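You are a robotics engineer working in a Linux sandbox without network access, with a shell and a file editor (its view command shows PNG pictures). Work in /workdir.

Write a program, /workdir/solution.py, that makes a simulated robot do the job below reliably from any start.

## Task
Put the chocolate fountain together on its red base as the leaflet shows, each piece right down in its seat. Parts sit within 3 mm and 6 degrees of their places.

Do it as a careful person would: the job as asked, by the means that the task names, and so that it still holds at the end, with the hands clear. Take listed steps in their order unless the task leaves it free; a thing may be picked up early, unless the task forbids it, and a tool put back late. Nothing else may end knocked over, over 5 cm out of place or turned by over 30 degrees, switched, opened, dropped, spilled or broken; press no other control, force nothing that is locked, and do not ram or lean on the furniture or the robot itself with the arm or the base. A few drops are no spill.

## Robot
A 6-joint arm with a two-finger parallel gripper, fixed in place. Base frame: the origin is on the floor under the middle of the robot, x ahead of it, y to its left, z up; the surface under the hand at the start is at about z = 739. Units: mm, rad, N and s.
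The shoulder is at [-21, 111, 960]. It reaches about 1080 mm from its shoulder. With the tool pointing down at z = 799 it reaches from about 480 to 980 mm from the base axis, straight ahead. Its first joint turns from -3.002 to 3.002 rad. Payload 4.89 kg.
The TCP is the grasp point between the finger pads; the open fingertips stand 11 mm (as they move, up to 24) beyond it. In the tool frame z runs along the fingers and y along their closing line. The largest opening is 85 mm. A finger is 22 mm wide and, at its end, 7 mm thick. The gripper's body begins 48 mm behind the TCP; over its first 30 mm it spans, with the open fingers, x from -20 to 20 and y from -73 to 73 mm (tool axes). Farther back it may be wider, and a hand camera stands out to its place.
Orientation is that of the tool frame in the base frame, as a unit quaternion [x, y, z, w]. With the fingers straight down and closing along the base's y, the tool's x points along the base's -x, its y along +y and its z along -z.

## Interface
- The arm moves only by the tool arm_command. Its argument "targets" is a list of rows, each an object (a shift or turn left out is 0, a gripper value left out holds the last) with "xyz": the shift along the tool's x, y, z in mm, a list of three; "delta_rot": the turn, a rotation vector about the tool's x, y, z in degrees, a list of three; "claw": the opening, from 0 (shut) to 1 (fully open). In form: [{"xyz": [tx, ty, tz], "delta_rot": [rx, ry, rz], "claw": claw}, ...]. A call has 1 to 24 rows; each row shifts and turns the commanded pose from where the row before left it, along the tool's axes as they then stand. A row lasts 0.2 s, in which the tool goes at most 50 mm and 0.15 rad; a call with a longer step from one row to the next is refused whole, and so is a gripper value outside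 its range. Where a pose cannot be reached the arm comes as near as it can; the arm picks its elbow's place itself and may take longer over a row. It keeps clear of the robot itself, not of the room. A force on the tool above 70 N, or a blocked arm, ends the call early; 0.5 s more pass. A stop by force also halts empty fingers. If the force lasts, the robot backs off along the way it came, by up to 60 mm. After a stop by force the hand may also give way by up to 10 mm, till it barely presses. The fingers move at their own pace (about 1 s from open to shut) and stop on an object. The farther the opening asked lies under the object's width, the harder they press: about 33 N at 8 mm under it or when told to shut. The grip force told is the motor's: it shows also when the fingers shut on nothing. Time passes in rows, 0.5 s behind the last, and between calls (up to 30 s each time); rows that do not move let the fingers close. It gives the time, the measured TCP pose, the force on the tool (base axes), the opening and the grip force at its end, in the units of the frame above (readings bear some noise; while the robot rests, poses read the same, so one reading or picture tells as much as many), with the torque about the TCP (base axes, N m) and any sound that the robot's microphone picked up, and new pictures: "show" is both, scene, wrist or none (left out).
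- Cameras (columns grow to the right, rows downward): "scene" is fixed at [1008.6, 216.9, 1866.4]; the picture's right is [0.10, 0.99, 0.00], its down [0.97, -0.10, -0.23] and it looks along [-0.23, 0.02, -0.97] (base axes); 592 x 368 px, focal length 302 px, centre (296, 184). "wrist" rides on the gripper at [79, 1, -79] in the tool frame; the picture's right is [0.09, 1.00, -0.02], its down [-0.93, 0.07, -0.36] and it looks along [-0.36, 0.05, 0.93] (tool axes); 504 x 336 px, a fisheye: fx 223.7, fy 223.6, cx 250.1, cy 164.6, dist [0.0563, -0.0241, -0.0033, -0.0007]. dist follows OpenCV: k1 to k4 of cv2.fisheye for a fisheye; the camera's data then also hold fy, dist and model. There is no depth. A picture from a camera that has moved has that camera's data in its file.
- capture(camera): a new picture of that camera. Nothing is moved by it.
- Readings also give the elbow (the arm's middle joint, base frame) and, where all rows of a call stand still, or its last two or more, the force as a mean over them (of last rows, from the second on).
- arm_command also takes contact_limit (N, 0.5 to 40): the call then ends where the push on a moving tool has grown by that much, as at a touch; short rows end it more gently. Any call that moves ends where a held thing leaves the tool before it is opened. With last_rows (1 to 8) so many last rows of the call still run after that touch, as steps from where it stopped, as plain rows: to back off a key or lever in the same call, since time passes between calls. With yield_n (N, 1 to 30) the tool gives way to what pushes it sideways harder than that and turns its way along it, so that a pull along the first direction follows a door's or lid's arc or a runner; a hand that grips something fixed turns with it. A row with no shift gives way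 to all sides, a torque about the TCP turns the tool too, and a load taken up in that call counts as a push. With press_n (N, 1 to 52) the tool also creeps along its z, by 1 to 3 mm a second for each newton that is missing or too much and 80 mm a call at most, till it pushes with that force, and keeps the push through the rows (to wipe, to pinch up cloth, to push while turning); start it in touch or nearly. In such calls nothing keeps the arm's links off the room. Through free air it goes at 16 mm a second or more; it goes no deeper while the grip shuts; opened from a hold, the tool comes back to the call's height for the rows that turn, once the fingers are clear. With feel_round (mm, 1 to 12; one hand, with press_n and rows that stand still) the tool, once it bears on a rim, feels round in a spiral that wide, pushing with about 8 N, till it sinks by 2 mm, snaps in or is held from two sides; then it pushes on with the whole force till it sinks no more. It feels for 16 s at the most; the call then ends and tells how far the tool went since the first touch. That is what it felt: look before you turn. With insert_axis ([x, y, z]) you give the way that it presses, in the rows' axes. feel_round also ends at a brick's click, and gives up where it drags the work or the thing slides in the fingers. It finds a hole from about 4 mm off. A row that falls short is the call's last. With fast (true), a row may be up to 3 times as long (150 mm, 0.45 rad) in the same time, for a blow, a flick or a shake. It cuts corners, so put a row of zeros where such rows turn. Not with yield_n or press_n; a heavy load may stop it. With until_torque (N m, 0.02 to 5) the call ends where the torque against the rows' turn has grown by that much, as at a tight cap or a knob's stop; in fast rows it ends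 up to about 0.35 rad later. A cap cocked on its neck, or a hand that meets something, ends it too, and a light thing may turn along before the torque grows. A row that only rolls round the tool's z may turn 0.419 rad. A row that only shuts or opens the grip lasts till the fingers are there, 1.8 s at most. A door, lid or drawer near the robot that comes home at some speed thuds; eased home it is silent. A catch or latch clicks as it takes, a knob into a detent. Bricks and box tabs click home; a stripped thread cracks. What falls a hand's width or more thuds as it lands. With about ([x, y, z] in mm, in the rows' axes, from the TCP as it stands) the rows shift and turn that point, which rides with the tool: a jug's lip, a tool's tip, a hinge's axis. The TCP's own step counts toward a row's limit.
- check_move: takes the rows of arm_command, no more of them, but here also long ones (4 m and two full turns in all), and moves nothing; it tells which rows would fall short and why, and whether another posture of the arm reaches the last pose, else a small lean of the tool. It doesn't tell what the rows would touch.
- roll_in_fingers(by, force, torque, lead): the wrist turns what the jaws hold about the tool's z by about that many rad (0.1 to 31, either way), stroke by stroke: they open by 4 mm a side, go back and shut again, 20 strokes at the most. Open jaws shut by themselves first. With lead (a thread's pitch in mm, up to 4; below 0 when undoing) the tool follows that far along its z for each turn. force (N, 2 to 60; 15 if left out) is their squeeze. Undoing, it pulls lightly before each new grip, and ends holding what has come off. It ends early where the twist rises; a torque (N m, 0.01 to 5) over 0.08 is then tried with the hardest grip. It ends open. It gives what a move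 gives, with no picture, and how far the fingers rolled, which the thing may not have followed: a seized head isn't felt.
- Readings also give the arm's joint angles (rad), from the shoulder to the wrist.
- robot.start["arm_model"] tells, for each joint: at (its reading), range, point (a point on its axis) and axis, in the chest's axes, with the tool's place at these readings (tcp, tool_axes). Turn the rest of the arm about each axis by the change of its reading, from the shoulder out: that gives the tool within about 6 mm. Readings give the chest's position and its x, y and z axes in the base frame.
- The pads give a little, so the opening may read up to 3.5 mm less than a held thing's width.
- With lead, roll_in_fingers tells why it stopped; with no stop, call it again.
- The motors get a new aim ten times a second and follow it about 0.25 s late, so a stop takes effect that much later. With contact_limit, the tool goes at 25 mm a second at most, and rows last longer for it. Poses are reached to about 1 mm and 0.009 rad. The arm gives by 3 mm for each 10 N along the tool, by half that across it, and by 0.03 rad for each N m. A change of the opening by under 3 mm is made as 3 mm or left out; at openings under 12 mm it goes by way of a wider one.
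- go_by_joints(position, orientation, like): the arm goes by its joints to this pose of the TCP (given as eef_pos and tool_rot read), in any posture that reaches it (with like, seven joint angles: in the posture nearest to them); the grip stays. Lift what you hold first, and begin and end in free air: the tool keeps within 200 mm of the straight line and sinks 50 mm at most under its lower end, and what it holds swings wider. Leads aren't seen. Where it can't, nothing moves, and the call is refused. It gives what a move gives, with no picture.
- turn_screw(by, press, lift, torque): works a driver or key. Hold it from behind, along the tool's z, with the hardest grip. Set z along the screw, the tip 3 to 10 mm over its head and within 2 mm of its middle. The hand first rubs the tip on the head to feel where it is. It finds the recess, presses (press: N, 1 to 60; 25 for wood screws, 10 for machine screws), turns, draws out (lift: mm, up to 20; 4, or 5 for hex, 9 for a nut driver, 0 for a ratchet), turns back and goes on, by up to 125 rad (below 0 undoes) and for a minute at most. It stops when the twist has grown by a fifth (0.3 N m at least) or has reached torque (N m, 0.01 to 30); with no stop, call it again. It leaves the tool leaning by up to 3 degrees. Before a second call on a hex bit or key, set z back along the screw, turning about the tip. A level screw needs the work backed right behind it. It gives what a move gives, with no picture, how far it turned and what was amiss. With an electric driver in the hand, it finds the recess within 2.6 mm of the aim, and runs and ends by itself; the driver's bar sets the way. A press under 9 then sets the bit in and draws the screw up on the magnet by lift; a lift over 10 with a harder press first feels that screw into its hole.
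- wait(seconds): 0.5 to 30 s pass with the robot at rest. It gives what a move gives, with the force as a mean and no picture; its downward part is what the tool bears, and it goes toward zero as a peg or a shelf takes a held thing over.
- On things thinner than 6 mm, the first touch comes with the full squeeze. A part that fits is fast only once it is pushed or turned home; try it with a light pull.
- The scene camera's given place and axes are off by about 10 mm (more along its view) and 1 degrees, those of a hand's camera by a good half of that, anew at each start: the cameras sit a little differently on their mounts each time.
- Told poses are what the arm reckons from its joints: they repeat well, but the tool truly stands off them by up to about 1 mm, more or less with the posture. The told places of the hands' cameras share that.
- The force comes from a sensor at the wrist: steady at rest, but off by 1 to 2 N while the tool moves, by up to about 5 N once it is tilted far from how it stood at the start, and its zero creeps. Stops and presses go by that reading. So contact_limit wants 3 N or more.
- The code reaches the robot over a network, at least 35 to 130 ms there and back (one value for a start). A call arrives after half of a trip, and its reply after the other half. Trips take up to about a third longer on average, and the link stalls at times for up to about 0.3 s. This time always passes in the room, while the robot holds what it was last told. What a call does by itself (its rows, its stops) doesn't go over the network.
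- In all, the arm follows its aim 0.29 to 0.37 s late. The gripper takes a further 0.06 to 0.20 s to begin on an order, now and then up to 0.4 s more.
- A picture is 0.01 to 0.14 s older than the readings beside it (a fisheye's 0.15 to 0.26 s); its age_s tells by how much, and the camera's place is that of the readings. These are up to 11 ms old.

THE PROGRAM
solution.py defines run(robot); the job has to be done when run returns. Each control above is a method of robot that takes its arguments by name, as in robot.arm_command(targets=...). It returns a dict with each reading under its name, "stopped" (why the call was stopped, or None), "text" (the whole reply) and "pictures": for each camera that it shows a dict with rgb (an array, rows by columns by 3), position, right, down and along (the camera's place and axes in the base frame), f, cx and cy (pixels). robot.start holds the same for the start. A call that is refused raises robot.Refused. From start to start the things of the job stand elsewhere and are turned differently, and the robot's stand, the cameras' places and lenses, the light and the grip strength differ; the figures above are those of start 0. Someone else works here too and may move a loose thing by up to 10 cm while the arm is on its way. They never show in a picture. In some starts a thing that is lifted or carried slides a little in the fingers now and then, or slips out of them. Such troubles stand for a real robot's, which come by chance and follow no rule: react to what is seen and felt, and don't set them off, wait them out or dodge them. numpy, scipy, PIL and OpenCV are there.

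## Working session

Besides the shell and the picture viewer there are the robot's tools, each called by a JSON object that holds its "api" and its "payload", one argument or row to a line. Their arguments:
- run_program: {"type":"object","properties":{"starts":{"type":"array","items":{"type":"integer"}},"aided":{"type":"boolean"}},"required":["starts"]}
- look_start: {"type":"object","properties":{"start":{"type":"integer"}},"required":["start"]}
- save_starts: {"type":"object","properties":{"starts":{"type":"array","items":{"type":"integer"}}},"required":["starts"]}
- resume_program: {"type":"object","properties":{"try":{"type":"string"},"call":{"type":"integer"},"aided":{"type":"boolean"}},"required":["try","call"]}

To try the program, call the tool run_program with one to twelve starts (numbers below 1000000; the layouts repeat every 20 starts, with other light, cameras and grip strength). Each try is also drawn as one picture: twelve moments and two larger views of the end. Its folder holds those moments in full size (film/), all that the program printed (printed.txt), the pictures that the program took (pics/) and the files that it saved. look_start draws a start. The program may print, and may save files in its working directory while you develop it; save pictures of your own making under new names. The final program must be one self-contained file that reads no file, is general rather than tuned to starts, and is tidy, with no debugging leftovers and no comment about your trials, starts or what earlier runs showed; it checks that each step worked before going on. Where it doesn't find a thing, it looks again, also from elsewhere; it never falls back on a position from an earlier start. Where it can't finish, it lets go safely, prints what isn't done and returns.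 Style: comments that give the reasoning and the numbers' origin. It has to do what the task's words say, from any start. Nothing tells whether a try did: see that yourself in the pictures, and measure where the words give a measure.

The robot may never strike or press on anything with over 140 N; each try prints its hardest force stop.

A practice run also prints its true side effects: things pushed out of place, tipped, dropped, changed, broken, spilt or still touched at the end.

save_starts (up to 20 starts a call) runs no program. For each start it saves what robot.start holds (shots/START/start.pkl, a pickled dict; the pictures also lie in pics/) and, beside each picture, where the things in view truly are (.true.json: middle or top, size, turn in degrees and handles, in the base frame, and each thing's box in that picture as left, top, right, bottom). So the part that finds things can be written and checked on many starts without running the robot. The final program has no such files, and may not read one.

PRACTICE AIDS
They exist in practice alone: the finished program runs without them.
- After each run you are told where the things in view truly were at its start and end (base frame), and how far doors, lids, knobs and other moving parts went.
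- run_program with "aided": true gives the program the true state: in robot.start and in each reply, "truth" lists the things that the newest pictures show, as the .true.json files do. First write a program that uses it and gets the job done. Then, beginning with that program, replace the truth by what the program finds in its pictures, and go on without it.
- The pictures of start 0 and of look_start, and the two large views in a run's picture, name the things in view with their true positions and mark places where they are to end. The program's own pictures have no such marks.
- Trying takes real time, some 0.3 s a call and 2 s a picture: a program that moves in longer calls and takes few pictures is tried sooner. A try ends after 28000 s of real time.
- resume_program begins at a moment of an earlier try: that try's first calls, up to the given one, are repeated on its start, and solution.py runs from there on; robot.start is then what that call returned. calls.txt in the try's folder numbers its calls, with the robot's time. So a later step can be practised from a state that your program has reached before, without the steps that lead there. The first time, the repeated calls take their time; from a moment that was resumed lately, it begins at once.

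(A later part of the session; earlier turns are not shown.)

```bash
cd /workdir && cat src/d_scene.py src/e_arm.py
```

```text
# ------------------------------------------------------------------------------- the table

MAT_THICKNESS, MAT_HALF = 11.0, (131, 412)  # measured like the pieces, and scaled with them
LEAFLET_HALF, LEAFLET_LEAN = (148.5, 210), rad(60)  # an A3 sheet on an easel


def blobs(share, grid, radius):
    """The spots where a disc stands out from its surround, the clearest first."""
    step = grid[1, 0, 0] - grid[0, 0, 0]
    distance = level_length(grid_points((0, 0), (radius + 25) // step * step, step, 0))
    disc, ring = distance <= radius, np.abs(distance - radius - 17) < 8
    score = cv2.filter2D(share.astype(float), -1, disc / disc.sum() - ring / ring.sum())
    peaks = (score == ndimage.maximum_filter(score, int(2 * max(radius, 18) / step))) & (score > 0.15)
    return list(grid[peaks][np.argsort(-score[peaks])])


def streaks(views, grid, free, length):
    """Yields middle and direction of the white rods over the grid's free cells, the clearest first."""
    step = np.array([1, 1, 2]) * (grid[1, 0, 0] - grid[0, 0, 0])
    share = np.dstack([colour_share(views, "white", grid + UP * z) for z in np.arange(0, length, step[2])])
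    ridge = (share - ndimage.uniform_filter(share, (9, 9, 1))) * free[..., None]
    cells = np.column_stack(np.unravel_index(np.argsort(-ridge, axis=None)[:1500], ridge.shape))
    ways = np.array([turn(heading(a) * tilt) @ UP for tilt in rad(range(0, 91, 6))
                     for a in np.arange(0, 2 * np.pi, rad(6) / max(np.sin(tilt), 0.01))])
    score = sum(ndimage.map_coordinates(ridge, (cells[:, None] + t * ways / step).T, order=1, cval=-1).T
                for t in np.linspace(-0.47, 0.47, 14) * length) / 14
    while score.max() > 0.2:
        cell, way = np.unravel_index(score.argmax(), score.shape)
        yield grid[0, 0] + cells[cell] * step, ways[way]
        score[np.linalg.norm((cells - cells[cell]) * step, axis=1) < 18] = 0


def base_hints(picture):
    """Where the fixed camera sees a red disc of the base's size; good to some 30 mm."""
    grid = grid_points((750, 0), 700, 10, TABLE_Z + 60)
    v = (grid - picture["position"]) @ np.column_stack([picture[k] for k in ("right", "down", "along")])
    pixels = (picture["cx"], picture["cy"]) + picture["f"] * v[..., :2] / v[..., 2:]
    red = lookup(chroma(picture["rgb"])[..., 0], pixels)
    return blobs(np.clip((red - np.median(red) - 0.25) / 0.3, 0, 1), grid, 70)[:3]


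def rectangle(half_x, half_y, step):
    x, y = (np.linspace(-half, half, int(2 * half / step) + 2) for half in (half_x, half_y))
    return np.stack(np.meshgrid(x, y, [0.0]), -1).reshape(-1, 3)


def find_sheet(views, colour, half, middle, axes, reach, sway):
    """Middle and axes of a plain rectangle within reach (mm) and sway (rad) of a guess.

    It is sought from coarse to fine, by the length of border that has the colour just inside
    and not just outside.
    """
    border = rectangle(*half, 40)
    outward = np.trunc(border / (*half, 1) * 1.001)
    border, outward = border[outward.any(1)], outward[outward.any(1)]
    for step, reach, sway in ((25, reach, sway), (12, 24, sway / 4), (5, 10, sway / 12), (2.5, 7.5, sway / 24)):
        places = grid_points(middle, reach, step, middle[2]).reshape(-1, 1, 3)
        best = []
        for turned in (turn(UP * a) @ axes for a in np.linspace(-sway, sway, 7)):
            inner, outer = (places + (border + k * step * outward) @ turned.T for k in (-1, 1))
            length = sum(view.shows(inner) & view.has(colour, inner) & view.shows(outer) & ~view.has(colour, outer)
                         for view in views).sum(1)
            best.append((length.max(), places[length.argmax(), 0], turned))
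        _, middle, axes = max(best, key=first)
    return middle, axes


class Scene:
    """Where the things are, as far as the pictures have shown."""

    def __init__(self):
        self.rig = Rig()
        self.stack = []  # the base and what is seated on it
        self.loose = []
        self.overview = []  # the latest pictures of the whole table
        self.leaflet = self.shirt = np.zeros((0, 3))  # as clouds of points

    @property
    def parts(self):
        return self.stack + self.loose

    @property
    def foot(self):
        """The middle of the base's underside, which stands on the mat."""
        return self.stack[0].at(0)

    def missing(self):
        return collections.Counter(map(first, STEPS)) - collections.Counter(part.kind for part in self.parts)

    def obstacles(self, parts):
        return cKDTree(np.vstack([self.leaflet, self.shirt] + [part.skin() for part in parts]))

    def find_base(self, views, hint):
        """Finds the base near hint and fits the rig to it; False if more than one picture disagrees."""
        self.rig.reset()
        self.stack, self.loose = [], []
        grid = grid_points(hint, 300, 5, TABLE_Z + 55)
        for spot in blobs(colour_share(views, "red", grid), grid, 70)[:1]:
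            base = Part("base", self.rig, spot)
            base.views = views = nearest(views, spot, len(views))
            if len(views) > 2:
                # With the mount's error still in, an outline is off by up to some 25 px.
                fit([base], views, (8, 6, 4, 4), slack=20, sway=0.01, roam=35, calibrate=True)
                fit([base], views, slack=20, sway=0.01, calibrate=True)
                if sum(support(base, [view]) < FOUND for view in views) < 2:
                    self.stack = [base]
        return bool(self.stack)

    def find_fixtures(self, views):
        """Maps what stands between the robot and the mat: the leaflet and a teal shirt."""
        table_z = self.foot[2] - MAT_THICKNESS
        half = np.multiply(MAT_HALF, self.rig.scale)
        mat, axes = find_sheet(views, "teal", half, self.foot, np.eye(3), (200, 400), rad(24))
        grid = grid_points(mat, 600, 15, table_z + 20)
        behind = (grid - mat) @ axes[:, 0] < -half[0] - 25
        shirt = grid[ndimage.binary_opening((colour_share(views, "teal", grid) > 0.7) & behind)]
        self.shirt = np.vstack([shirt + UP * z for z in (0, 25, 50, 75, 100)])
        # The leaflet faces the mat from somewhere along its near side.
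        guess = mat + axes @ (-half[0] - 120, 0, LEAFLET_HALF[0] * np.sin(LEAFLET_LEAN) - MAT_THICKNESS)
        leant = axes @ turn((0, LEAFLET_LEAN, 0))
        middle, axes = find_sheet(views, "grey", LEAFLET_HALF, guess, leant, (200, 500), rad(12))
        self.leaflet = middle + rectangle(*np.add(LEAFLET_HALF, 3), 10) @ axes.T  # its place is good to 3 mm

    def is_threaded(self, part):
        """Whether the part is on the fountain's axis, between the next seat and the auger's top."""
        off = part.at(0) - seat_on(self.stack).at(0)  # on the auger's thin tip a piece may hang askew
        return level_length(off) < 14 and -6 < off[2] < headroom(self.stack) and part.tilt < rad(35)

    def is_on_auger(self, part, depth=0):
        """Whether the part's foot is more than depth under the top of the standing auger."""
        return (len(self.stack) > 2 and self.is_threaded(part)
                and part.at(0)[2] < self.stack[2].at(SHAPES["auger"].height)[2] - depth)

    def guesses(self, kind, count, views, effort):
        """For each of the likeliest free spots, the rough poses that a piece may have there.

        Effort 0 and 1 look for pieces that rest on the table; 2 for ones that have fallen on
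        another piece or into the basin, and lie anyhow.
        """
        shape = SHAPES[kind]
        views = [view for view in views if view.eye[2] > self.foot[2] + 200]
        grid = grid_points(self.foot, 650, 5, self.foot[2] - MAT_THICKNESS / 2)  # on the mat or beside it
        spins = [turn(UP * a) for a in rad(range(0, 360, 60))]  # these matter for the auger's flight
        if shape.flight and effort:
            # The leaflet, and the floor beyond the mat's ends, are white as well.
            free = (cKDTree(self.leaflet[:, :2]).query(grid[..., :2])[0] > 30) & (level_length(grid - self.foot) < 480)
            rods = streaks(views, grid, free, shape.height)
            postures = [end @ spin for end in tipped((0, 180)) for spin in spins]
            return [[Part(kind, self.rig, middle, swing(UP, way) @ axes) for axes in postures]
                    for middle, way in itertools.islice(rods, count)]
        postures = spins if shape.flight else tipped(shape.tilts if effort < 2 else range(0, 181, 20))
        known = [part for part in self.loose if effort < 2 or part.shape.colour == shape.colour]
        taken = cKDTree(self.obstacles(self.stack[:1] + known).data[:, :2])
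        share = np.mean([colour_share(views, shape.colour, grid + UP * z, self.stack[1:2])
                         for z in np.arange(20, shape.height, 40)], 0)
        spots = [spot + UP * 15 * (effort == 2) for spot in blobs(share, grid, shape.radius)
                 if taken.query(spot[:2])[0] > 5 and 400 < level_length(spot) < 1200][:count]
        if effort == 2:
            spots += [basin.at(18) + 55 * heading(a) for basin in self.stack[1:2] for a in rad(range(0, 360, 45))]
        return [[Part(kind, self.rig, spot + UP * shape.depth(axes[2, 2]), axes) for axes in postures]
                for spot in spots]

    def search(self, views, efforts=2):
        """Adds the missing pieces that these pictures show; at each spot the best match wins."""
        found = [(support(part, nearest(views, part.middle, 5) or views), part) for part in self.loose]
        for effort, (spare, across, up) in enumerate(((2, 14, 7), (6, 14, 7), (3, 25, 22))[:efforts]):
            wanted = self.missing()
            # A poor match may be another piece, so its spot stays open to the search.
            self.loose = [part for score, part in found if part in self.loose and score > 0.6]
            for kind, count in wanted.items():
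                spots = self.guesses(kind, count + spare, views, effort)
                if kind == STEPS[len(self.stack)][0]:
                    seat = seat_on(self.stack)
                    spots.append([seat.posed(seat.middle + UP * z, seat.axes)
                                  for z in np.arange(0, headroom(self.stack), 10)])
                near = [(guesses, nearest(views, guesses[0].middle, 5)) for guesses in spots]
                fits = [best_pose(guesses, views, across, up, keep=3 + effort) for guesses, views in near if views]
                for score, part in fits: log("cand", part, score, effort)  #DBG
                found += [(score, part) for score, part in fits if score > FOUND]
            self.loose = []
            for _, part in sorted(found, key=first, reverse=True):
                if self.missing()[part.kind] and not any(
                        overlap(part, other) for other in (self.loose if self.is_threaded(part) else self.parts)):
                    part.views = part.views or nearest(views, part.middle, 5)
                    self.loose.append(part)
            for view in views:
                view.parts = self.parts

    def landmark(self, views):
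        """The base or the basin on it, whichever the pictures show more of."""
        return max(self.stack[:2], key=lambda part: sum(len(view.outline(part)[0]) for view in views))

    def follow_fountain(self, views, reach=0):
        """Shifts the stack to where the pictures show it, within reach and 15 mm more; False if they don't."""
        before = self.landmark(views)
        spots = grid_points(before.middle, reach, 30, before.middle[2]).reshape(-1, 3)
        _, now = max((slide(before.posed(spot, before.axes), views, 15, 0) for spot in spots), key=first)
        fit([now], views, slack=(5, 5, 0.01), sway=1e-4)  # it can only have slid along the mat
        seen, shift = support(now, views) > STILL_THERE, now.middle - before.middle
        log("  fountain", before.kind, support(now, views), shift)  #DBG
        if seen and level_length(shift) > 1.5:  # pictures differ among themselves by up to that
            for part in self.stack:
                part.middle, part.views = part.middle + shift, list(views)
        return seen

    def check_seat(self, view):
        """Refines the place of the next seat with a picture from above it."""
        if not self.follow_fountain([view]) and not is_there(self.landmark([view]), [view], GONE):
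            raise Trouble("the fountain is no longer where it was")
        step = STEPS[len(self.stack)][1]
        carrier = self.stack[step]
        track(carrier, view)
        if step > 2:  # a picture tells depth less well than a socket does, with its 1 mm of play
            seat, play = seat_on(self.stack[:step]).middle, (1, 1, np.inf)
            carrier.middle = np.clip(carrier.middle, seat - play, seat + play)

    def update(self, views):
        """Brings all poses up to date with new pictures of the whole table."""
        self.loose = [part for part in self.loose if is_there(part, nearest(views, part.middle, 3))]
        # The top piece holds those under it.  It can hardly leave, so it only counts as gone if it
        # turns up elsewhere.
        top = self.stack[-1]
        doubtful = len(self.stack) > 2 and not is_there(top, nearest(views, top.middle, 3)) and self.stack.pop()
        self.search(views)
        if doubtful:
            self.loose = [part for part in self.loose if part.kind != doubtful.kind or not self.is_threaded(part)]
            self.stack += [doubtful][:self.missing()[doubtful.kind]]

    def free_spots(self, radius, obstacles, near):
        """Places on the bare mat with room for a piece of that radius, the roomy and near ones first."""
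        grid = grid_points(self.foot, 500, 10, self.foot[2])
        mat = 10 * ndimage.distance_transform_edt(colour_share(self.overview, "teal", grid) > 0.5)
        clear = cKDTree(obstacles.data[:, :2]).query(grid[..., :2])[0]
        # The mat only has to carry the piece; other things should also leave 40 mm for the fingers.
        grid, room = grid[::4, ::4], np.minimum(mat, clear - 40)[::4, ::4] - radius
        cost = 0.1 * level_length(grid - near) - np.minimum(room, 50)
        return grid[room > 10][np.argsort(cost[room > 10])]


# --------------------------------------------------------------------------------- the arm

# The arm's lengths, from robot.start["arm_model"].
SHOULDER = np.array([60.0, 0.0, 960.0])
UPPER_ARM, UPPER_ASIDE, FOREARM, WRIST_ASIDE, WRIST_LINK, HAND_LENGTH = 425, 138, 392, 134, 100, 242
# Upper arm, elbow, forearm and the three wrist housings, rounded up.
LINK_RADII = np.repeat((62, 64, 58, 55, 55, 55), 20)
ROOMY = 60  # clearances beyond this are not told apart


def wrist_frame(tcp, forward):
    """The wrist's centre, the elbow's axis, and the tool's x if the last joint stood at zero."""
    centre = tcp - HAND_LENGTH * forward
    out = centre - SHOULDER
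    hinge = heading(azimuth_of(out) + np.arccos(min(WRIST_ASIDE / level_length(out), 1)))
    return centre, hinge, unit(np.cross(hinge, forward))


def roll_of(pose):
    x, y, _ = wrist_frame(pose.tcp, pose.tool[:, 2])[2] @ pose.tool
    return np.arctan2(-y, x)


def arm_points(pose):
    """Points along the middle of the links, elbow up, or None if the pose is out of reach."""
    forward = pose.tool[:, 2]
    centre, hinge, back = wrist_frame(pose.tcp, forward)
    wrist = centre + WRIST_LINK * back
    end = wrist - WRIST_ASIDE * hinge
    span, along = np.linalg.norm(end - SHOULDER), unit(end - SHOULDER)
    # Stay off the straight elbow, the last joint's stops (3.05 rad) and the straight wrist.
    if not 220 < span < UPPER_ARM + FOREARM - 12 or abs(roll_of(pose)) > 2.9 or abs(hinge @ forward) > 0.85:
        return None
    bend = np.arccos((UPPER_ARM ** 2 + span ** 2 - FOREARM ** 2) / (2 * UPPER_ARM * span))
    elbow = SHOULDER + UPPER_ARM * (np.cos(bend) * along + np.sin(bend) * np.cross(along, hinge))
    # The joints' housings stand out a little beyond the links' ends.
    links = [(SHOULDER + UPPER_ASIDE * hinge, elbow + UPPER_ASIDE * hinge), (elbow + (UPPER_ASIDE + 30) * hinge, elbow),
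             (elbow, end), (end - 15 * hinge, wrist), (wrist + 20 * back, centre),
             (centre - 20 * forward, centre + 90 * forward)]
    return np.vstack([np.linspace(a, b, 20) for a, b in links])


def hand_boxes(opening, camera):
    """The hand's +y half as boxes (low and high corner) in the tool frame."""
    half, tip = opening / 2, finger_reach(opening)
    x, y, z = camera
    return np.array([
        ((-11, half, tip - 38), (11, half + 12, tip)),  # pad
        ((-14, half, tip - 55), (14, half + 25, tip - 38)),  # finger
        ((-20, 14, -80), (20, 73, tip - 55)),  # links
        ((-20, 0, -80), (20, 40, -48)),  # palm
        ((-37, 0, -150), (37, 45, -78)),  # body
        ((-54, 0, -115), (-32, 16, -77)),  # connector
        ((x - 13, 0, z - 30), (x + 18, abs(y) + 15, z + 2)),  # camera
        ((37, 0, z - 35), (x, 16, z - 10)),  # its bracket
    ])


def path(start, goal, step):
    """Poses from start (left out) to goal, at most step mm and 0.003 step rad apart.

    The last joint's angle is interpolated, so the hand never turns through that joint's stop.
    """
    rolls = roll_of(start), roll_of(goal)
    for count in range(int(np.linalg.norm(goal.tcp - start.tcp) / step) + 1, 400, 2):
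        poses = [start]
        for t in np.arange(1, count + 1) / count:
            tcp = start.tcp + t * (goal.tcp - start.tcp)
            z = unit(start.tool[:, 2] + t * (goal.tool[:, 2] - start.tool[:, 2]))
            x = turn(z * np.interp(t, (0, 1), rolls)) @ wrist_frame(tcp, z)[2]
            poses.append(Pose(tcp, np.column_stack([x, np.cross(z, x), z])))
            if np.trace(poses[-2].tool.T @ poses[-1].tool) < 1 + 2 * np.cos(0.003 * step):
                break
        else:
            return poses[1:]
    raise Trouble("the wrist cannot make that turn")


def raised(pose, height):
    """The pose lifted to a height, and drawn in towards the shoulder as far as reach demands."""
    pose = pose.shifted(UP * max(height - pose.tcp[2], 0))
    inward = -heading(azimuth_of(pose.tcp))
    options = (pose.shifted(inward * d) for d in range(0, 300, 20))
    return next((p for p in options if arm_points(p.shifted(-10 * inward)) is not None), pose)


class Arm:
    """Moves the robot, always planning from the measured pose, and knows what the hand holds."""

    def __init__(self, robot, scene):
        self.robot, self.scene, self.reading = robot, scene, robot.start
        self.camera = (robot.start["pictures"]["wrist"]["position"] - self.pose.tcp) @ self.pose.tool
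        self.held = None  # a Part in the tool frame

    @property
    def pose(self):
        return Pose(np.array(self.reading["eef_pos"], float), Rotation.from_quat(self.reading["tool_rot"]).as_matrix())

    @property
    def opening(self):
        return self.reading["grip_width"]

    @property
    def load(self):
        """The held piece in the base frame, or None."""
        return self.held and self.held.carried_to(self.pose)

    @property
    def push(self):
        """The upward force on the hand."""
        return self.reading["ft_force"][2]

    def clearance(self, pose, opening, obstacles, held=None):
        """The gap (mm) that arm, hand and held piece leave at a pose; below 0 if out of reach."""
        links, boxes = arm_points(pose), hand_boxes(opening, self.camera)
        # Only the fingers may come down to the mat.
        lowest = pose.tcp[2] + (boxes[2:] * pose.tool[2])[..., ::2].min(1).sum(1).min()
        if links is None or (self.scene.stack and lowest < self.scene.foot[2] + 5):
            return -1
        gap = np.min(np.minimum(obstacles.query(links, distance_upper_bound=ROOMY + 70)[0],
                                links[:, 2] - TABLE_Z) - LINK_RADII)
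        near = (obstacles.data[obstacles.query_ball_point(pose.tcp - 65 * pose.tool[:, 2], 120 + ROOMY)]
                - pose.tcp) @ pose.tool
        near[:, 1] = np.abs(near[:, 1])
        for low, high in boxes:
            gap = np.linalg.norm(near - np.clip(near, low, high), axis=1).min(initial=gap)
        if held:
            skin = held.carried_to(pose).skin()
            gap = min(gap, obstacles.query(skin, distance_upper_bound=ROOMY)[0].min(),
                      skin[:, 2].min() - self.scene.foot[2])
        return min(gap, ROOMY)

    def note(self, reading):
        self.reading = reading
        if reading.get("sound"): log("  sound", reading["sound"])  #DBG
        # Over the fountain, fingers that have lost a piece close on the 18 mm of the auger.
        if self.held and self.opening < (5 if self.held.shape.flight else 24):
            kind, self.held = self.held.kind, None
            log("  SLIP at", self.pose, self.opening, reading["stopped"])  #DBG
            raise Trouble(f"the {kind} slipped out of the fingers")

    def follow(self, poses, **limits):
        """Runs one row for each pose, and tells whether the hand got through unhindered."""
        for start in range(0, len(poses), 24):  # a call takes 24 rows
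            chain = [self.pose] + poses[start:start + 24]
            rows = [{"xyz": ((b.tcp - a.tcp) @ a.tool).tolist(),
                     "delta_rot": Rotation.from_matrix(a.tool.T @ b.tool).as_rotvec(degrees=True).tolist()}
                    for a, b in zip(chain, chain[1:])]
            self.note(self.robot.arm_command(targets=rows, **limits))
            if self.reading["stopped"] or np.linalg.norm(self.pose.tcp - chain[-1].tcp) > 15:
                log("  stopped:", str(self.reading["stopped"])[11:50], self.pose, "short", chain[-1].tcp - self.pose.tcp, "F", self.reading["ft_force"])  #DBG
                if "left the tool" in str(self.reading["stopped"]):
                    self.note(self.robot.wait(seconds=1))  # by then fingers that are empty have shut
                return False
        return True

    def creep(self, goal, step=5.0, force=5.0):
        """Goes straight and slowly, and tells whether it got there without a touch.

        The force reading is off by up to 2 N in motion, so 5 N is the lightest sure touch.
        """
        return self.follow(path(self.pose, goal, step), contact_limit=float(np.clip(force, 5, 40)))

    def route(self, goal, room):
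        """The corners of the lowest way to goal that leaves this room, or else of the roomiest."""
        obstacles = self.scene.obstacles(self.scene.parts)
        start, best = self.pose, (-np.inf, None)
        # Wherever the arm is, it may leave; but it will not go where there is no room at all.
        ends = [(p.tcp, max(self.clearance(p, self.opening, obstacles, self.held), least))
                for p, least in ((start, -1), (goal, 4))]
        for height in [0, *np.arange(min(start.tcp[2], goal.tcp[2]) + 35, 1250, 35)]:
            stops = [start] + [raised(p, height) for p in (start, goal) if p.tcp[2] < height] + [goal]
            spare = np.inf
            for pose in (p for a, b in zip(stops, stops[1:]) for p in path(a, b, 25)):
                # Near its ends a way cannot be roomier than they are.
                wanted = min(room, *(gap - 3 + 0.1 * np.linalg.norm(pose.tcp - tcp) for tcp, gap in ends))
                gap = self.clearance(pose, self.opening, obstacles, self.held)
                spare = min(spare, gap / wanted if wanted > 0.5 else spare)
                if spare <= best[0]:
                    break
            best = max(best, (spare, stops), key=first)
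            if spare >= 1:
                break
        if best[0] < 0.5:
            raise Trouble("there is no clear way for the arm")
        return best[1]

    def travel(self, goal):
        # Pieces are carried gently; the faster empty hand cuts corners, and needs more room.
        step, room = (15, 25) if self.held else (40, 40)
        stops = self.route(goal, room)
        if not self.follow([p for a, b in zip(stops, stops[1:]) for p in path(a, b, step)]):
            raise Trouble("the arm was stopped on its way")

    def set_opening(self, width):
        self.note(self.robot.arm_command(targets=[{"claw": min(width / 85, 1)}]))

    def look(self):
        self.note(self.robot.wait(seconds=0.5))  # pictures lag the readings by up to 0.26 s
        parts = self.scene.parts + ([self.load] if self.held else [])
        picture = self.robot.capture(camera="wrist")["pictures"]["wrist"]
        dump(View(picture, self.pose, self.opening, self.scene.rig, parts))  #DBG
        return View(picture, self.pose, self.opening, self.scene.rig, parts)
```

```bash
cd /workdir && cat src/f_plan.py
```

```text
# -------------------------------------------------------------------------------- planning

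# For each piece: the width that the pads close on, how far down its profile the fingertips
# may reach and how far they must, and the leans to try, best first.  The auger stands up to
# 126 mm above the grip, and passes the hand's connector once the hand leans by 42 degrees; the
# camera then also sees piece and seat from the side.  Over 25 degrees it would come down on
# the basin's rim.
LEANS = (42, 34, 26, 13, 0, 50, 56, 62)
Grip = collections.namedtuple("Grip", "width lowest shallowest leans")
GRIPS = {
    "basin": Grip(38.2, 8.0, 17.0, (25, 13, 0)),
    "auger": Grip(18.0, 100.0, 115.0, LEANS + (68,)),
    "column piece": Grip(36.2, 13.5, 31.0, LEANS),
    "large tier": Grip(36.4, 22.0, 31.0, LEANS),
    "medium tier": Grip(36.4, 22.0, 31.0, LEANS),
    "small tier": Grip(36.4, 22.0, 31.0, LEANS),
    "crown": Grip(50.4, 12.0, 21.0, LEANS),
}
GRIP_DEPTH, PAD = 12.0, 11.0  # a piece is held this far beyond the TCP, and this far from the pads' edges
TIGHT, TIGHTEST = 5.0, 0.5  # the least gap that a planned pose may leave, and that of a last resort
LIFT = 70.0  # clears the other loose pieces, and lets the camera see a whole one


def open_width(part, pose):
    """The opening with which the fingers come to a piece, and leave it."""
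    if part.tilt > rad(45):  # a fallen piece may lie in a tight place, so it gets just 6 mm a side
        return min(2 * np.abs((part.skin() - pose.tcp) @ pose.tool[:, 1]).max() + 12, 85)
    if part.shape.flight:
        return 56  # the standing auger falls over at a touch
    return GRIPS[part.kind].width * part.rig.scale + 20


def gripping(part, point, tool):
    """The pose with the pads at that point, or as much higher as keeps their corners off the ground."""
    ground = part.middle[2] - part.shape.depth(part.axis[2]) * part.rig.scale
    if part.tilt > rad(45):
        ground = max(ground, point[2] - part.shape.radius)  # the auger may lean on something
    corner = point[2] - PAD * (abs(tool[2, 0]) + abs(tool[2, 2]))
    least = 11 if part.tilt > rad(150) else 2  # an overturned crown is held over its flare
    return Pose(point + UP * max(ground + least - corner, 0) - GRIP_DEPTH * tool[:, 2], tool)


def grips_across(part, lean, higher=0):
    """Poses that hold a piece across its hub, with the fingers leaning by lean from its axis."""
    ahead = azimuth_of(part.axis if level_length(part.axis) > 0.19 else part.middle - SHOULDER)
    point = part.at(GRIPS[part.kind].lowest + higher) + part.axis * PAD * (abs(np.cos(lean)) + np.sin(lean))
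    for turned in rad(range(0, 360, 15)):
        tool = swing(UP, part.axis) @ leaning(ahead + turned, lean)
        if abs(tool[2, 1]) < 0.2 and tool[2, 2] < -0.3:  # the fingers close about level, and point down
            yield gripping(part, point, tool)


def firm_grips(part):
    """Poses that hold a piece so that it can be seated, as (demerit, pose)."""
    return [(demerit, pose) for demerit, lean in enumerate(rad(GRIPS[part.kind].leans))
            for pose in grips_across(part, lean)]


def makeshift_grips(part):
    """Poses that hold a piece well enough to move it or turn it over, as (demerit, pose)."""
    grip = GRIPS[part.kind]
    yield from firm_grips(part)
    if part.tilt < rad(20):
        # With just the pads' ends on it the arm is less stretched, and its elbow higher.
        for demerit, (_, tool) in firm_grips(part):
            along_end = min((grip.shallowest - grip.lowest + 1) / max(abs(tool[:, 0] @ part.axis), 0.1), 16)
            yield demerit + 8, Pose(part.at(grip.shallowest) - tool @ (PAD - along_end, 0, GRIP_DEPTH + PAD), tool)
        return
    # The less the fingers lean from the piece's axis, the nearer to upright can they set it down.
    for lean, higher in itertools.product(rad(range(30, 151, 15)), range(-96, 40, 12) if part.shape.flight else (0,)):
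        yield from ((2 + 3 * lean + abs(higher) / 40, pose) for pose in grips_across(part, lean, higher))
    # Taken anyhow round its middle, a small piece squares itself between the pads.
    for turned, lean in itertools.product(rad(range(0, 360, 15)), rad((0, 20, -25, 35, -48))):
        tool = leaning(azimuth_of(part.axis) + turned, lean)
        across = (part.skin() - part.middle) @ tool[:, 1]
        if np.ptp(across) < 79 and not part.shape.flight:
            point = part.middle + tool[:, 1] * (across.max() + across.min()) / 2 + UP * PAD / 2
            yield 10 + abs(lean) + 2 * abs(np.sin(2 * turned)), gripping(part, point, tool)


def squared(held):
    """The piece as the closing pads leave it: its axis along their closing line, or square to it."""
    axis = held.axis * ((0, 1, 0) if abs(held.axis[1]) > np.sqrt(0.5) else (1, 0, 1))
    if angle_between(held.axis, axis) < rad(5):
        return held
    return held.posed(held.middle * (1, 0, 1), swing(held.axis, axis) @ held.axes)


def distinct(part, grips):
    """Of the grips that leave the piece lying alike in the hand, the first."""
    kept = {}
    for grip in grips:
        kept.setdefault(tuple(part.in_hand(grip).at(0).round()), grip)
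    return kept.values()


def carrying(held, foot, tool):
    """The pose nearest to these tool axes that holds the piece upright with its foot there."""
    tool = swing(tool @ held.axis, UP) @ tool
    return Pose(foot - tool @ held.at(0), tool)


def hover_height(stack):
    """Well over the auger, and high enough for the camera to see the seat under a tier's rim."""
    return max(headroom(stack) + 40, 100)


class Planner:
    """Chooses hand poses by the room they leave."""

    def __init__(self, arm, scene):
        self.arm, self.scene = arm, scene
        self.used = []  # earlier grips; one that comes up again has not worked

    def way_up(self, part):
        """The corners of the way on which a piece is lifted: it has to clear the basin's overhang."""
        near = level_length(part.skin() - self.scene.foot).min() < SHAPES["basin"].radius + 30
        aside = near and len(self.scene.stack) > 1 and level_length(part.middle - self.scene.foot) > 80
        return [0 * UP, 25 * UP, LIFT * UP + aside * 35 * heading(azimuth_of(part.middle - self.scene.foot))]

    def rank(self, options, part, obstacles, way, least=TIGHT):
        """The poses that keep clear of the obstacles all along a way, roomy and untwisted first."""
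        rated = []
        for demerit, pose in options:
            gap = ROOMY
            for shift in way:
                if gap >= least:
                    gap = min(gap, self.arm.clearance(pose.shifted(shift), open_width(part, pose), obstacles))
            if gap >= least:
                failures = sum(np.linalg.norm(pose.tcp - used.tcp) < 20 and np.trace(pose.tool.T @ used.tool) > 2.8
                               for used in self.used)
                demerit += 3 * failures + 10 * max(TIGHT - gap, 0)
                rated.append((min(gap, 30) - 3 * abs(roll_of(pose)) - 4 * demerit, pose))
        return [pose for _, pose in sorted(rated, key=first, reverse=True)]

    def seating(self, held, stack, loose):
        """The best pose in which the held piece sits on the stack, or None."""
        foot = seat_on(stack).at(0)
        options = [(abs(a), carrying(held, foot, leaning(azimuth_of(foot) + a, 0)))
                   for a in rad([0, -20, 20, -45, 45, -70, 70, -100, 100])]
        way = np.linspace(0, UP * hover_height(stack), 6)
        ranked = self.rank(options, seat_on(stack), self.scene.obstacles(stack + loose), way)
        return ranked[0] if ranked and held.axis[2] < -0.2 else None

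    def fetching(self, part, stack, loose, least=TIGHT):
        """The best grip on a loose piece with which it can also be seated, or None."""
        others = [p for p in loose if p is not part]
        grips = self.rank(firm_grips(part), part, self.scene.obstacles(stack + others), self.way_up(part), least)
        return next((grip for grip in distinct(part, grips) if self.seating(part.in_hand(grip), stack, others)), None)

    def choices(self, stack, loose):
        """The loose pieces that would do for the next step; first the one that most crowds
        the piece for the step after."""
        kinds = [kind for kind, _, _ in STEPS[len(stack):]]
        choices, after = [p for p in loose if p.kind == kinds[0]], [p for p in loose if p.kind in kinds[1:2]]
        return ([p for p in choices if self.scene.is_threaded(p)]
                or sorted(choices, key=lambda p: sum(level_length(p.middle - other.middle) for other in after)))

    def next_piece(self, stack, loose):
        """A piece for the next step and its grip, or None if none can be fetched."""
        grips = ((part, self.fetching(part, stack, loose)) for part in self.choices(stack, loose))
        return next((pair for pair in grips if pair[1]), None)

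    def stranded(self):
        """Plays the remaining steps through, and yields the pieces that cannot be fetched at
        their turn, each with the stack as it will then stand."""
        stack, loose = self.scene.stack, self.scene.loose
        while len(stack) < len(STEPS):
            fetch = self.next_piece(stack, loose)
            parts = fetch[:1] if fetch else self.choices(stack, loose)
            if not fetch:
                yield from ((part, stack) for part in parts)
            stack, loose = stack + [seat_on(stack)], [p for p in loose if p not in parts[:1]]

    def resting(self, held, loose, later_stack, near):
        """A pose that sets the held piece on the mat, upright or else on its side, where it can
        be fetched for later_stack; or None."""
        shape, plumb, obstacles = held.shape, leaning(0, 0), self.scene.obstacles(self.scene.stack + loose)
        hanging = plumb @ held.axis
        hinge, hang = unit(np.cross(UP, hanging)), angle_between(hanging, UP)
        tilts = [0] + [side * tilt for tilt in shape.tilts if 45 < tilt < 135 for side in (1, -1)]
        spots = self.scene.free_spots(shape.radius, obstacles, near)[:15]

        def on_mat(spot, tilt, turned):
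            tool = turn(UP * turned) @ turn(hinge * (tilt - hang)) @ plumb
            return Pose(spot + UP * shape.depth(np.cos(tilt)) * held.rig.scale - tool @ held.middle, tool)

        # A piece also settles into a posture from well within the angle at which it would tip over.
        tipping = np.arctan2(shape.corners[shape.corners[:, 1] < 1, 0].max(), shape.height / 2)
        for tilt, short in itertools.product(rad(tilts), np.arange(0, 0.75 * tipping, rad(12))):
            for spot in spots if abs(tilt + short - hang) < rad(80) else ():
                turns = sorted(rad(range(0, 360, 30)), key=lambda a: abs(roll_of(on_mat(spot, tilt + short, a))))
                for pose, settled in ((on_mat(spot, tilt + short, a), on_mat(spot, tilt, a)) for a in turns):
                    part = held.carried_to(pose)
                    if (obstacles.query(part.skin())[0].min() > 30
                            and self.rank([(0, pose)], part, obstacles, np.linspace(0, UP * LIFT, 3), least=15)
                            and self.fetching(held.carried_to(settled), later_stack, loose, least=20)):
                        return pose
        return None

    def shifting(self, candidates):
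        """The first of the (piece, stack that it is meant for) that can be moved to a better
        place, with the grip for that; or None."""
        scene = self.scene
        for part, later_stack in candidates:
            others = [p for p in scene.loose if p is not part]
            obstacles = scene.obstacles(scene.stack + others)
            grips = self.rank(makeshift_grips(part), part, obstacles, self.way_up(part), TIGHTEST)
            for grip in distinct(part, grips):
                held = squared(part.in_hand(grip))
                if not scene.is_threaded(part) and self.resting(held, others, later_stack, grip.tcp):
                    return part, later_stack, grip
        return None
```

```bash
cd /workdir && cat src/g_job.py
```

```text
# --------------------------------------------------------------------------------- the job

HIGH = TABLE_Z + 350  # the fingertips are then 60 mm over the leaflet, the tallest thing about
ATTEMPTS = 10  # for each step; getting a fallen piece upright again may take several

# Stations to look at a point from: the hand's turn and lean (degrees), and how far it stands back and aside.
ALL_ROUND = ((70, 35, 90, 30), (100, 0, -20, 40), (0, 0, 20, -70),
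             (0, 40, 100, 0), (-50, 35, 80, 0), (-100, 0, -20, -40))
IN_FRONT = ((30, 42, 110, 0), (0, 42, 110, 0), (-30, 42, 110, 0))

# Sideways corrections for a piece that stops short.  A spigot finds its socket from 1.5 mm off
# (0.7 mm of play and a chamfer), so these two rings cover errors of up to 4 mm.
NUDGES = [np.zeros(3)] + [r * heading(a) for r, count in ((1.5, 6), (3.0, 9))
                          for a in np.linspace(0, 2 * np.pi, count, endpoint=False)]


def is_seated(part, seat):
    """Whether the part sits within the task's 3 mm and 6 degrees.

    Sideways the test is looser: if a piece is that far down, its socket has centred it.
    """
    off = part.middle - seat.middle
    return abs(off[2]) < 3 and level_length(off) < 6 and part.tilt < rad(6)


class Job:
    def __init__(self, robot):
        self.robot, self.scene = robot, Scene()
        self.arm = Arm(robot, self.scene)
        self.plan = Planner(self.arm, self.scene)
        self.sweeps = 0
        self.calibrated = False
        self.close_ups = []  # pictures that contradicted the scene, kept for the next search
        self.taken_from = None  # the pose in which the held piece was gripped

    # ---- looking round

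    def look_from_above(self, azimuth, radius):
        # The camera is tilted 25 degrees towards the fingers; leaning back makes up for half of that.
        self.arm.travel(raised(Pose(heading(azimuth) * radius, leaning(azimuth, rad(-14))), HIGH))
        if self.arm.opening < 50:
            self.arm.set_opening(85)
        return self.arm.look()

    def sweep(self, towards):
        """Five pictures along the mat, from other places each time."""
        radius, shift = ((730, 0), (770, 7), (670, -7))[self.sweeps % 3]
        self.sweeps += 1
        side = 1 if azimuth_of(self.arm.pose.tcp) > azimuth_of(towards) else -1
        self.scene.overview = [self.look_from_above(azimuth_of(towards) + rad(side * a + shift), radius)
                               for a in (28, 14, 0, -14, -28)]
        return list(self.scene.overview)

    def circle(self, point, stations=ALL_ROUND):
        """Pictures from those of the stations round a point at which the hand has room."""
        views = []
        for turned, lean, back, aside in stations:
            azimuth = azimuth_of(point) + rad(turned)
            pose = raised(Pose(point + turn(UP * azimuth) @ (-back, aside, 0), leaning(azimuth, rad(lean))), 0)
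            if self.arm.clearance(pose, self.arm.opening, self.scene.obstacles(self.scene.parts)) > 40:
                self.arm.travel(pose)
                views.append(self.arm.look())
        return views

    def get_bearings(self):
        """Finds the base, the fixtures and the pieces, and calibrates the hand's camera on them."""
        arm, scene = self.arm, self.scene
        arm.travel(raised(arm.pose, HIGH))
        for hint in base_hints(self.robot.capture(camera="scene")["pictures"]["scene"]):
            if scene.find_base(self.sweep(hint), hint):
                break
        else:
            self.look_from_above(-np.copysign(rad(40), arm.pose.tcp[1]), 500)  # the arm may have hidden it
            raise Trouble("the red base is not to be seen")
        scene.find_fixtures(scene.overview)
        # Turning the hand tells the camera's mounting error from the base's own position.
        # 250 mm up, the hand is well over the standing auger.
        views = scene.overview + self.circle(scene.foot + UP * 250)
        if not scene.find_base(views, scene.foot):
            raise Trouble("the pictures of the base do not agree")
        scene.find_fixtures(scene.overview)
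        scene.search(views)
        fit(scene.parts, views, (2, 1.5, 1.5), calibrate=True)
        self.calibrated = True
        log("rig", scene.rig.mount * [1e3, 1e3, 1e3, 1, 1, 1], f"{scene.rig.scale:.4f}")  #DBG
        for p in scene.parts: log(" ", p, support(p, views))  #DBG
        pickle.dump(dict(mount=scene.rig.mount, scale=scene.rig.scale, fixtures=scene.leaflet, parts=[(p.kind, p.middle, p.axes) for p in scene.parts]), open("scene.pkl", "wb")); pickle.dump(self.robot.start, open("start.pkl", "wb"))  #DBG
        if scene.missing():
            self.take_stock()

    def take_stock(self):
        """Looks over the whole table again, and from more places if a piece is missing."""
        scene = self.scene
        views = self.sweep(scene.foot)
        if not (scene.follow_fountain(views) or scene.follow_fountain(views, 120)):
            raise Trouble("the fountain is not to be seen")
        # From above its pieces hide one another.  It is up to 270 mm tall.
        views += self.circle(scene.foot + UP * 260, IN_FRONT) + self.close_ups
        self.close_ups = []
        scene.update(views)
        if scene.missing():
            scene.search(views + self.circle(scene.foot + UP * 320) + self.sweep(scene.foot), efforts=3)
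        for p in scene.loose: log("  stock", p)  #DBG

    # ---- handling

    def watch_held(self, strict=True):
        """Takes a picture and finds in it how the held piece now lies in the fingers; one that
        is only to be put down (not strict) need not be made out."""
        view = self.arm.look()
        pose, held = view.pose, self.arm.held
        # One picture tells depth and tilt poorly, so the piece is first taken not to have moved.
        part = held.carried_to(pose)
        if is_hidden(part, [view]):
            return view
        fit([part], [view], slack=0.2, sway=0.003)
        score = support(part, [view])
        # Between flat pads it can only slide along them and turn about their normal.  The auger
        # is held by a few points of its flight, and may also roll and skew; a piece that is on
        # the auger can do little but slide along that.
        slides = [(x, 0, z) for x in (-7, 0, 7) for z in (-6, 0, 6, 12)]
        slight, wide = ([turn((0, a, 0)) for a in rad(span)] for span in (range(-21, 22, 7), range(-60, 61, 10)))
        if held.shape.flight:
            wide = [turn(rad((a, b, 0))) @ turn(held.axis * rad(spin)) for a in range(-16, 17, 8)
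                    for b in range(-16, 17, 8) for spin in range(0, 360, 60)]
        elif self.scene.is_on_auger(part, 15):
            slides, slight, wide = np.outer(range(-6, 25, 5), held.axis), slight[3:4], slight[2:5]
        pivot = UP * GRIP_DEPTH
        for enough, turns in ((0.7, slight), (0.5, wide)):
            if score < enough:
                guesses = [held.posed(pivot + by + t @ (held.middle - pivot), t @ held.axes).carried_to(pose)
                           for t in turns for by in slides]
                slid = best_pose([best_pose(guesses, [view], 3, 3, keep=5)[1]], [view], 3, 3)
                between_pads = slid[1].in_hand(pose).at(held.to_own(pivot)[2])
                if slid[0] > max(score + 0.1, STILL_THERE) and abs(between_pads[1]) < 2.5:
                    score, part = slid
        log("  held", score, "d", part.in_hand(pose).at(0) - held.at(0), "rot", np.degrees(np.cross(held.axis, part.in_hand(pose).axis)), part, "w", self.arm.opening, "F", self.arm.reading.get("mean force"))  #DBG
        if strict and score < 0.25:
            raise Trouble(f"the {held.kind} has turned in the fingers")
        self.arm.held = part.in_hand(pose)
        return view

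    def pick_up(self, part, grip, strict=True):
        """Comes down on a piece, checking it in three pictures, grips it, and lifts it unless it is threaded."""
        arm, scene = self.arm, self.scene
        held, way = part.in_hand(grip), self.plan.way_up(part)
        lying, threaded = part.tilt > rad(45), scene.is_threaded(part)
        self.plan.used.append(grip)
        log("pick", part, grip, "gap", arm.clearance(grip, open_width(part, grip), scene.obstacles([p for p in scene.parts if p is not part])))  #DBG
        arm.set_opening(open_width(part, grip))
        arm.travel(grip.shifted(UP * hover_height(scene.stack) if threaded else way[2]))
        for shift in (way[1], way[0], None):
            view = arm.look()
            seen = track(part, view)
            # From afar a column looks much the same either way up.
            score, flipped = best_pose(part.flipped(), [view], 3, 3)
            other_way = [flipped] if score > max(support(part, [view]) + 0.05, FOUND) and not threaded else []
            if other_way or not seen:
                scene.loose = [p for p in scene.loose if p is not part] + other_way
                self.close_ups = [view]
                raise Trouble(f"the {part.kind} does not lie as it was seen before")
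            if shift is not None:
                tool = swing(grip.tool @ held.axis, part.axis) @ grip.tool
                goal = Pose(part.middle - tool @ held.middle + shift, tool)
                # Beside a lying piece the fingertips come within a millimetre or two of the ground.
                if not arm.creep(goal) and np.linalg.norm(arm.pose.tcp - goal.tcp) > (7 if lying else 3):
                    raise Trouble(f"the hand touched something on its way to the {part.kind}")
        if lying and part.shape.flight:  # it is so thin that they have to go right down
            arm.creep(arm.pose.shifted(UP * -6), step=1.2)
            arm.follow([arm.pose.shifted(UP * 1)])
        scene.loose.remove(part)
        arm.held, self.taken_from = squared(part.in_hand(arm.pose)), arm.pose
        arm.set_opening(0)
        self.watch_held(strict)
        if not threaded:
            if not all(arm.creep(self.taken_from.shifted(shift), force=15) for shift in way[1:]):
                raise Trouble(f"the {part.kind} is caught on something")
            self.watch_held(strict)

    def let_go(self, part):
        """Opens the fingers and backs out; gives the piece as two pictures then show it, or None."""
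        arm = self.arm
        arm.held = None
        arm.set_opening(max(open_width(part, arm.pose), arm.opening + 10))
        views = [arm.look()]
        self.back_out()
        views.append(arm.look())
        score, found = best_pose([part], views, 4, 4)
        log("  released", part, "->", score, found)  #DBG
        found.views = views
        return found if score > STILL_THERE else None

    def back_out(self):
        """Draws the open fingers 45 mm away, along themselves or upwards, whichever has more room."""
        arm, obstacles = self.arm, self.scene.obstacles(self.scene.parts)
        arm.creep(max(arm.pose.shifted(-45 * arm.pose.tool[:, 2]), raised(arm.pose, arm.pose.tcp[2] + 45),
                      key=lambda pose: min(arm.clearance(pose, arm.opening, obstacles), 10)))

    def lower(self, foot, top):
        """Lowers the held piece until its foot bears on the seat, over which the auger stands by top."""
        arm, kind = self.arm, self.arm.held.kind
        weight = arm.push
        fit_length = 15 if kind == "auger" else SPIGOT  # the auger goes over the motor's shaft

        def over(point, height):
            return carrying(arm.held, point + UP * height, arm.pose.tool)

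        def left():
            return arm.load.at(0)[2] - foot[2]

        # Each stage mends the aim while it goes down, as that is when the arm is most exact.
        stages = ([top + 20, top + 5] if top > 30 else []) + [fit_length + 22, fit_length + 5, -5]
        for height in [h for h in stages if h < left()]:
            # A column may fit the auger snugly, and then takes a firm push all the way.  A socket
            # is first felt for lightly: pressed on a rim, a piece would turn in the fingers.
            light = 25 if height > 0 else max(arm.push - weight, 0) + 6
            tries = [(nudge, light) for nudge in NUDGES[:7]] + [(nudge, light + 20) for nudge in NUDGES]
            for count, (nudge, force) in enumerate(tries):
                if count:
                    arm.follow([arm.pose.shifted(UP * 3)])
                    arm.creep(over(foot + nudge, left() + 1), force=25)
                arrived = arm.creep(over(foot + nudge, height), 4.0 if height > 0 else 1.2, force + weight - arm.push)
                log(" stage", height, "nudge", nudge, force, "arrived", arrived, "off", arm.load.at(0) - foot, "push", arm.push - weight)  #DBG
                if not arrived and 1.5 < left() < fit_length - 2.5:  # it has entered, but sits tight
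                    arm.creep(arm.pose.shifted(UP * -(left() + 12)), 1.2, force + 20)
                    log(" firm", left())  #DBG
                self.watch_held()
                if height < 0 and abs(left()) < 2.5:
                    return
                if arrived and height > 0:
                    foot = foot + nudge
                    break
            else:
                break
        raise Trouble(f"the {kind} does not go into its seat")

    def bring_over(self):
        """Carries the held piece over the fountain, and makes sure of both in a picture."""
        arm, scene, stack = self.arm, self.scene, self.scene.stack
        pose = self.plan.seating(arm.held, stack, scene.loose)
        if pose:
            # It stays low until it is beside the fountain, so that it cannot fall far.
            away, obstacles = (arm.pose.tcp - pose.tcp) * (1, 1, 0), scene.obstacles(scene.parts)
            on_mat = pose.shifted(scene.foot - seat_on(stack).at(0) + unit(away) * min(level_length(away), 220))
            for beside in (on_mat.shifted(UP * (LIFT + more)) for more in (0, 35, 70, 105)):
                if arm.clearance(beside, arm.opening, obstacles, arm.held) > 20:
                    arm.travel(beside)
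                    break
            arm.travel(pose.shifted(UP * hover_height(stack)))
            scene.check_seat(self.watch_held())
        if not pose or not self.plan.seating(arm.held, stack, scene.loose):
            raise Trouble(f"the {arm.held.kind} cannot be seated as it is held")

    def put_on(self):
        """Seats the held piece, and adds it to the stack once it is seen to sit right."""
        arm, scene = self.arm, self.scene
        if scene.is_threaded(arm.load):  # it has only to be set straight
            on_axis = np.r_[seat_on(scene.stack).middle[:2], arm.load.at(0)[2]]
            arm.creep(carrying(arm.held, on_axis, arm.pose.tool), force=25)
        else:
            self.bring_over()
        seat = seat_on(scene.stack)
        self.lower(seat.at(0), headroom(scene.stack))
        part = self.let_go(arm.load)
        if part: log("SEATED?", part.kind, part.at(0) - seat.at(0), part.middle - seat.middle, np.degrees(part.tilt), "t", self.arm.reading["time"])  #DBG
        if not part or not is_seated(part, seat):
            scene.loose += [part] if part else []
            raise Trouble(f"the {seat.kind} is not right down in its seat")
        scene.stack.append(part)

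    def put_down(self, later_stack):
        """Sets the held piece down in a better place, or else back where it came from."""
        arm = self.arm
        pose = self.plan.resting(arm.held, self.scene.loose, later_stack, arm.pose.tcp) or self.taken_from
        log("put down", pose, arm.held.carried_to(pose))  #DBG
        arm.travel(pose.shifted(UP * LIFT))
        self.watch_held(strict=False)
        if arm.creep(pose.shifted(UP * 15)):
            arm.creep(pose.shifted(UP * -10), step=1.2)
        expected = arm.load
        self.scene.loose.append(self.let_go(expected) or expected)

    def next_step(self):
        """Seats the next piece, or moves one that is out of the hand's way to where it is not."""
        scene, plan = self.scene, self.plan
        kind = STEPS[len(scene.stack)][0]
        for part in plan.choices(scene.stack, scene.loose)[:1]:
            view = self.look_from_above(azimuth_of(part.middle), np.clip(level_length(part.middle), 600, 770))
            if not all(is_there(p, [view]) for p in scene.loose if level_length(p.middle - view.eye) < 450):
                self.take_stock()
        choices = plan.choices(scene.stack, scene.loose)
        if scene.missing()[kind]:  # it might be on the auger already
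            raise Trouble(f"the {kind} is not to be seen")
        part = choices[0]
        fetch, shift = plan.next_piece(scene.stack, scene.loose), None
        if not fetch:
            # The hand needs up to 200 mm of room beside a piece.
            neighbours = [p for p in scene.loose if 0 < level_length(p.middle - part.middle) < 200]
            shift = plan.shifting((p, scene.stack) for p in choices + neighbours)
        elif kind == "auger":  # once it stands it bars the way to the far side, so that is cleared first
            shift = plan.shifting(plan.stranded())
        if shift:
            part, later_stack, grip = shift
            self.pick_up(part, grip, strict=False)
            self.put_down(later_stack)
        elif fetch:
            self.pick_up(*fetch)
            self.put_on()
        else:
            self.close_ups = self.circle(part.middle + UP * 150)  # perhaps it lies otherwise than it seemed
            scene.loose.remove(part)
            raise Trouble(f"the hand cannot get at the {kind}")

    def withdraw(self):
        """Gets the hand empty and clear after a trouble."""
        arm, scene = self.arm, self.scene
        part = arm.load
        if not part:
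            if arm.opening > 5:
                arm.set_opening(max(arm.opening, 50))
            self.back_out()
        elif scene.is_on_auger(part):
            scene.loose.append(self.let_go(part) or part)  # lifted, it might pull the auger out
        else:
            arm.creep(arm.pose.shifted(UP * 30), force=15)
            self.put_down(scene.stack)

    def work(self):
        """Does what is left of the job, from whatever state an earlier attempt has left."""
        if self.calibrated:
            self.withdraw()
            self.take_stock()
        else:
            self.get_bearings()
        for _ in range(2 * len(STEPS)):  # a bound on moving pieces about
            if len(self.scene.stack) == len(STEPS):
                return
            self.next_step()
            if len(self.scene.stack) == len(STEPS):
                self.take_stock()
        raise Trouble("moving the pieces about does not help")

    def give_up(self):
        """Leaves nothing in the hand and the hand clear."""
        arm = self.arm
        with contextlib.suppress(Trouble, self.robot.Refused):
            self.withdraw()
        with contextlib.suppress(Trouble, self.robot.Refused):
            if arm.held:  # there is no way to a free place, so it is set on whatever is under it
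                arm.held = None
                arm.creep(arm.pose.shifted(UP * (TABLE_Z - arm.pose.tcp[2])))
                arm.set_opening(arm.opening + 20)
            arm.creep(raised(arm.pose, HIGH))


def run(robot):
    job, setbacks = Job(robot), collections.Counter()
    while setbacks[len(job.scene.stack)] < ATTEMPTS:
        try:
            job.work()
            print("The fountain is put together; each piece was felt and seen to sit in its seat.")
            return
        except (Trouble, robot.Refused) as trouble:
            print(f"Trouble: {trouble}.")
            setbacks[len(job.scene.stack)] += 1
            log("TROUBLE", trouble)  #DBG
            TROUBLES.append(str(trouble))  #DBG
            if TROUBLES[-3:].count(str(trouble)) > 2 and "slipped" not in str(trouble): break  #DBG
    job.give_up()
    left = [f"putting on the {kind}" for kind, _, _ in STEPS[max(len(job.scene.stack), 1):]]
    print(f"Not done: {', '.join(left + ['the last check'])}.")
```

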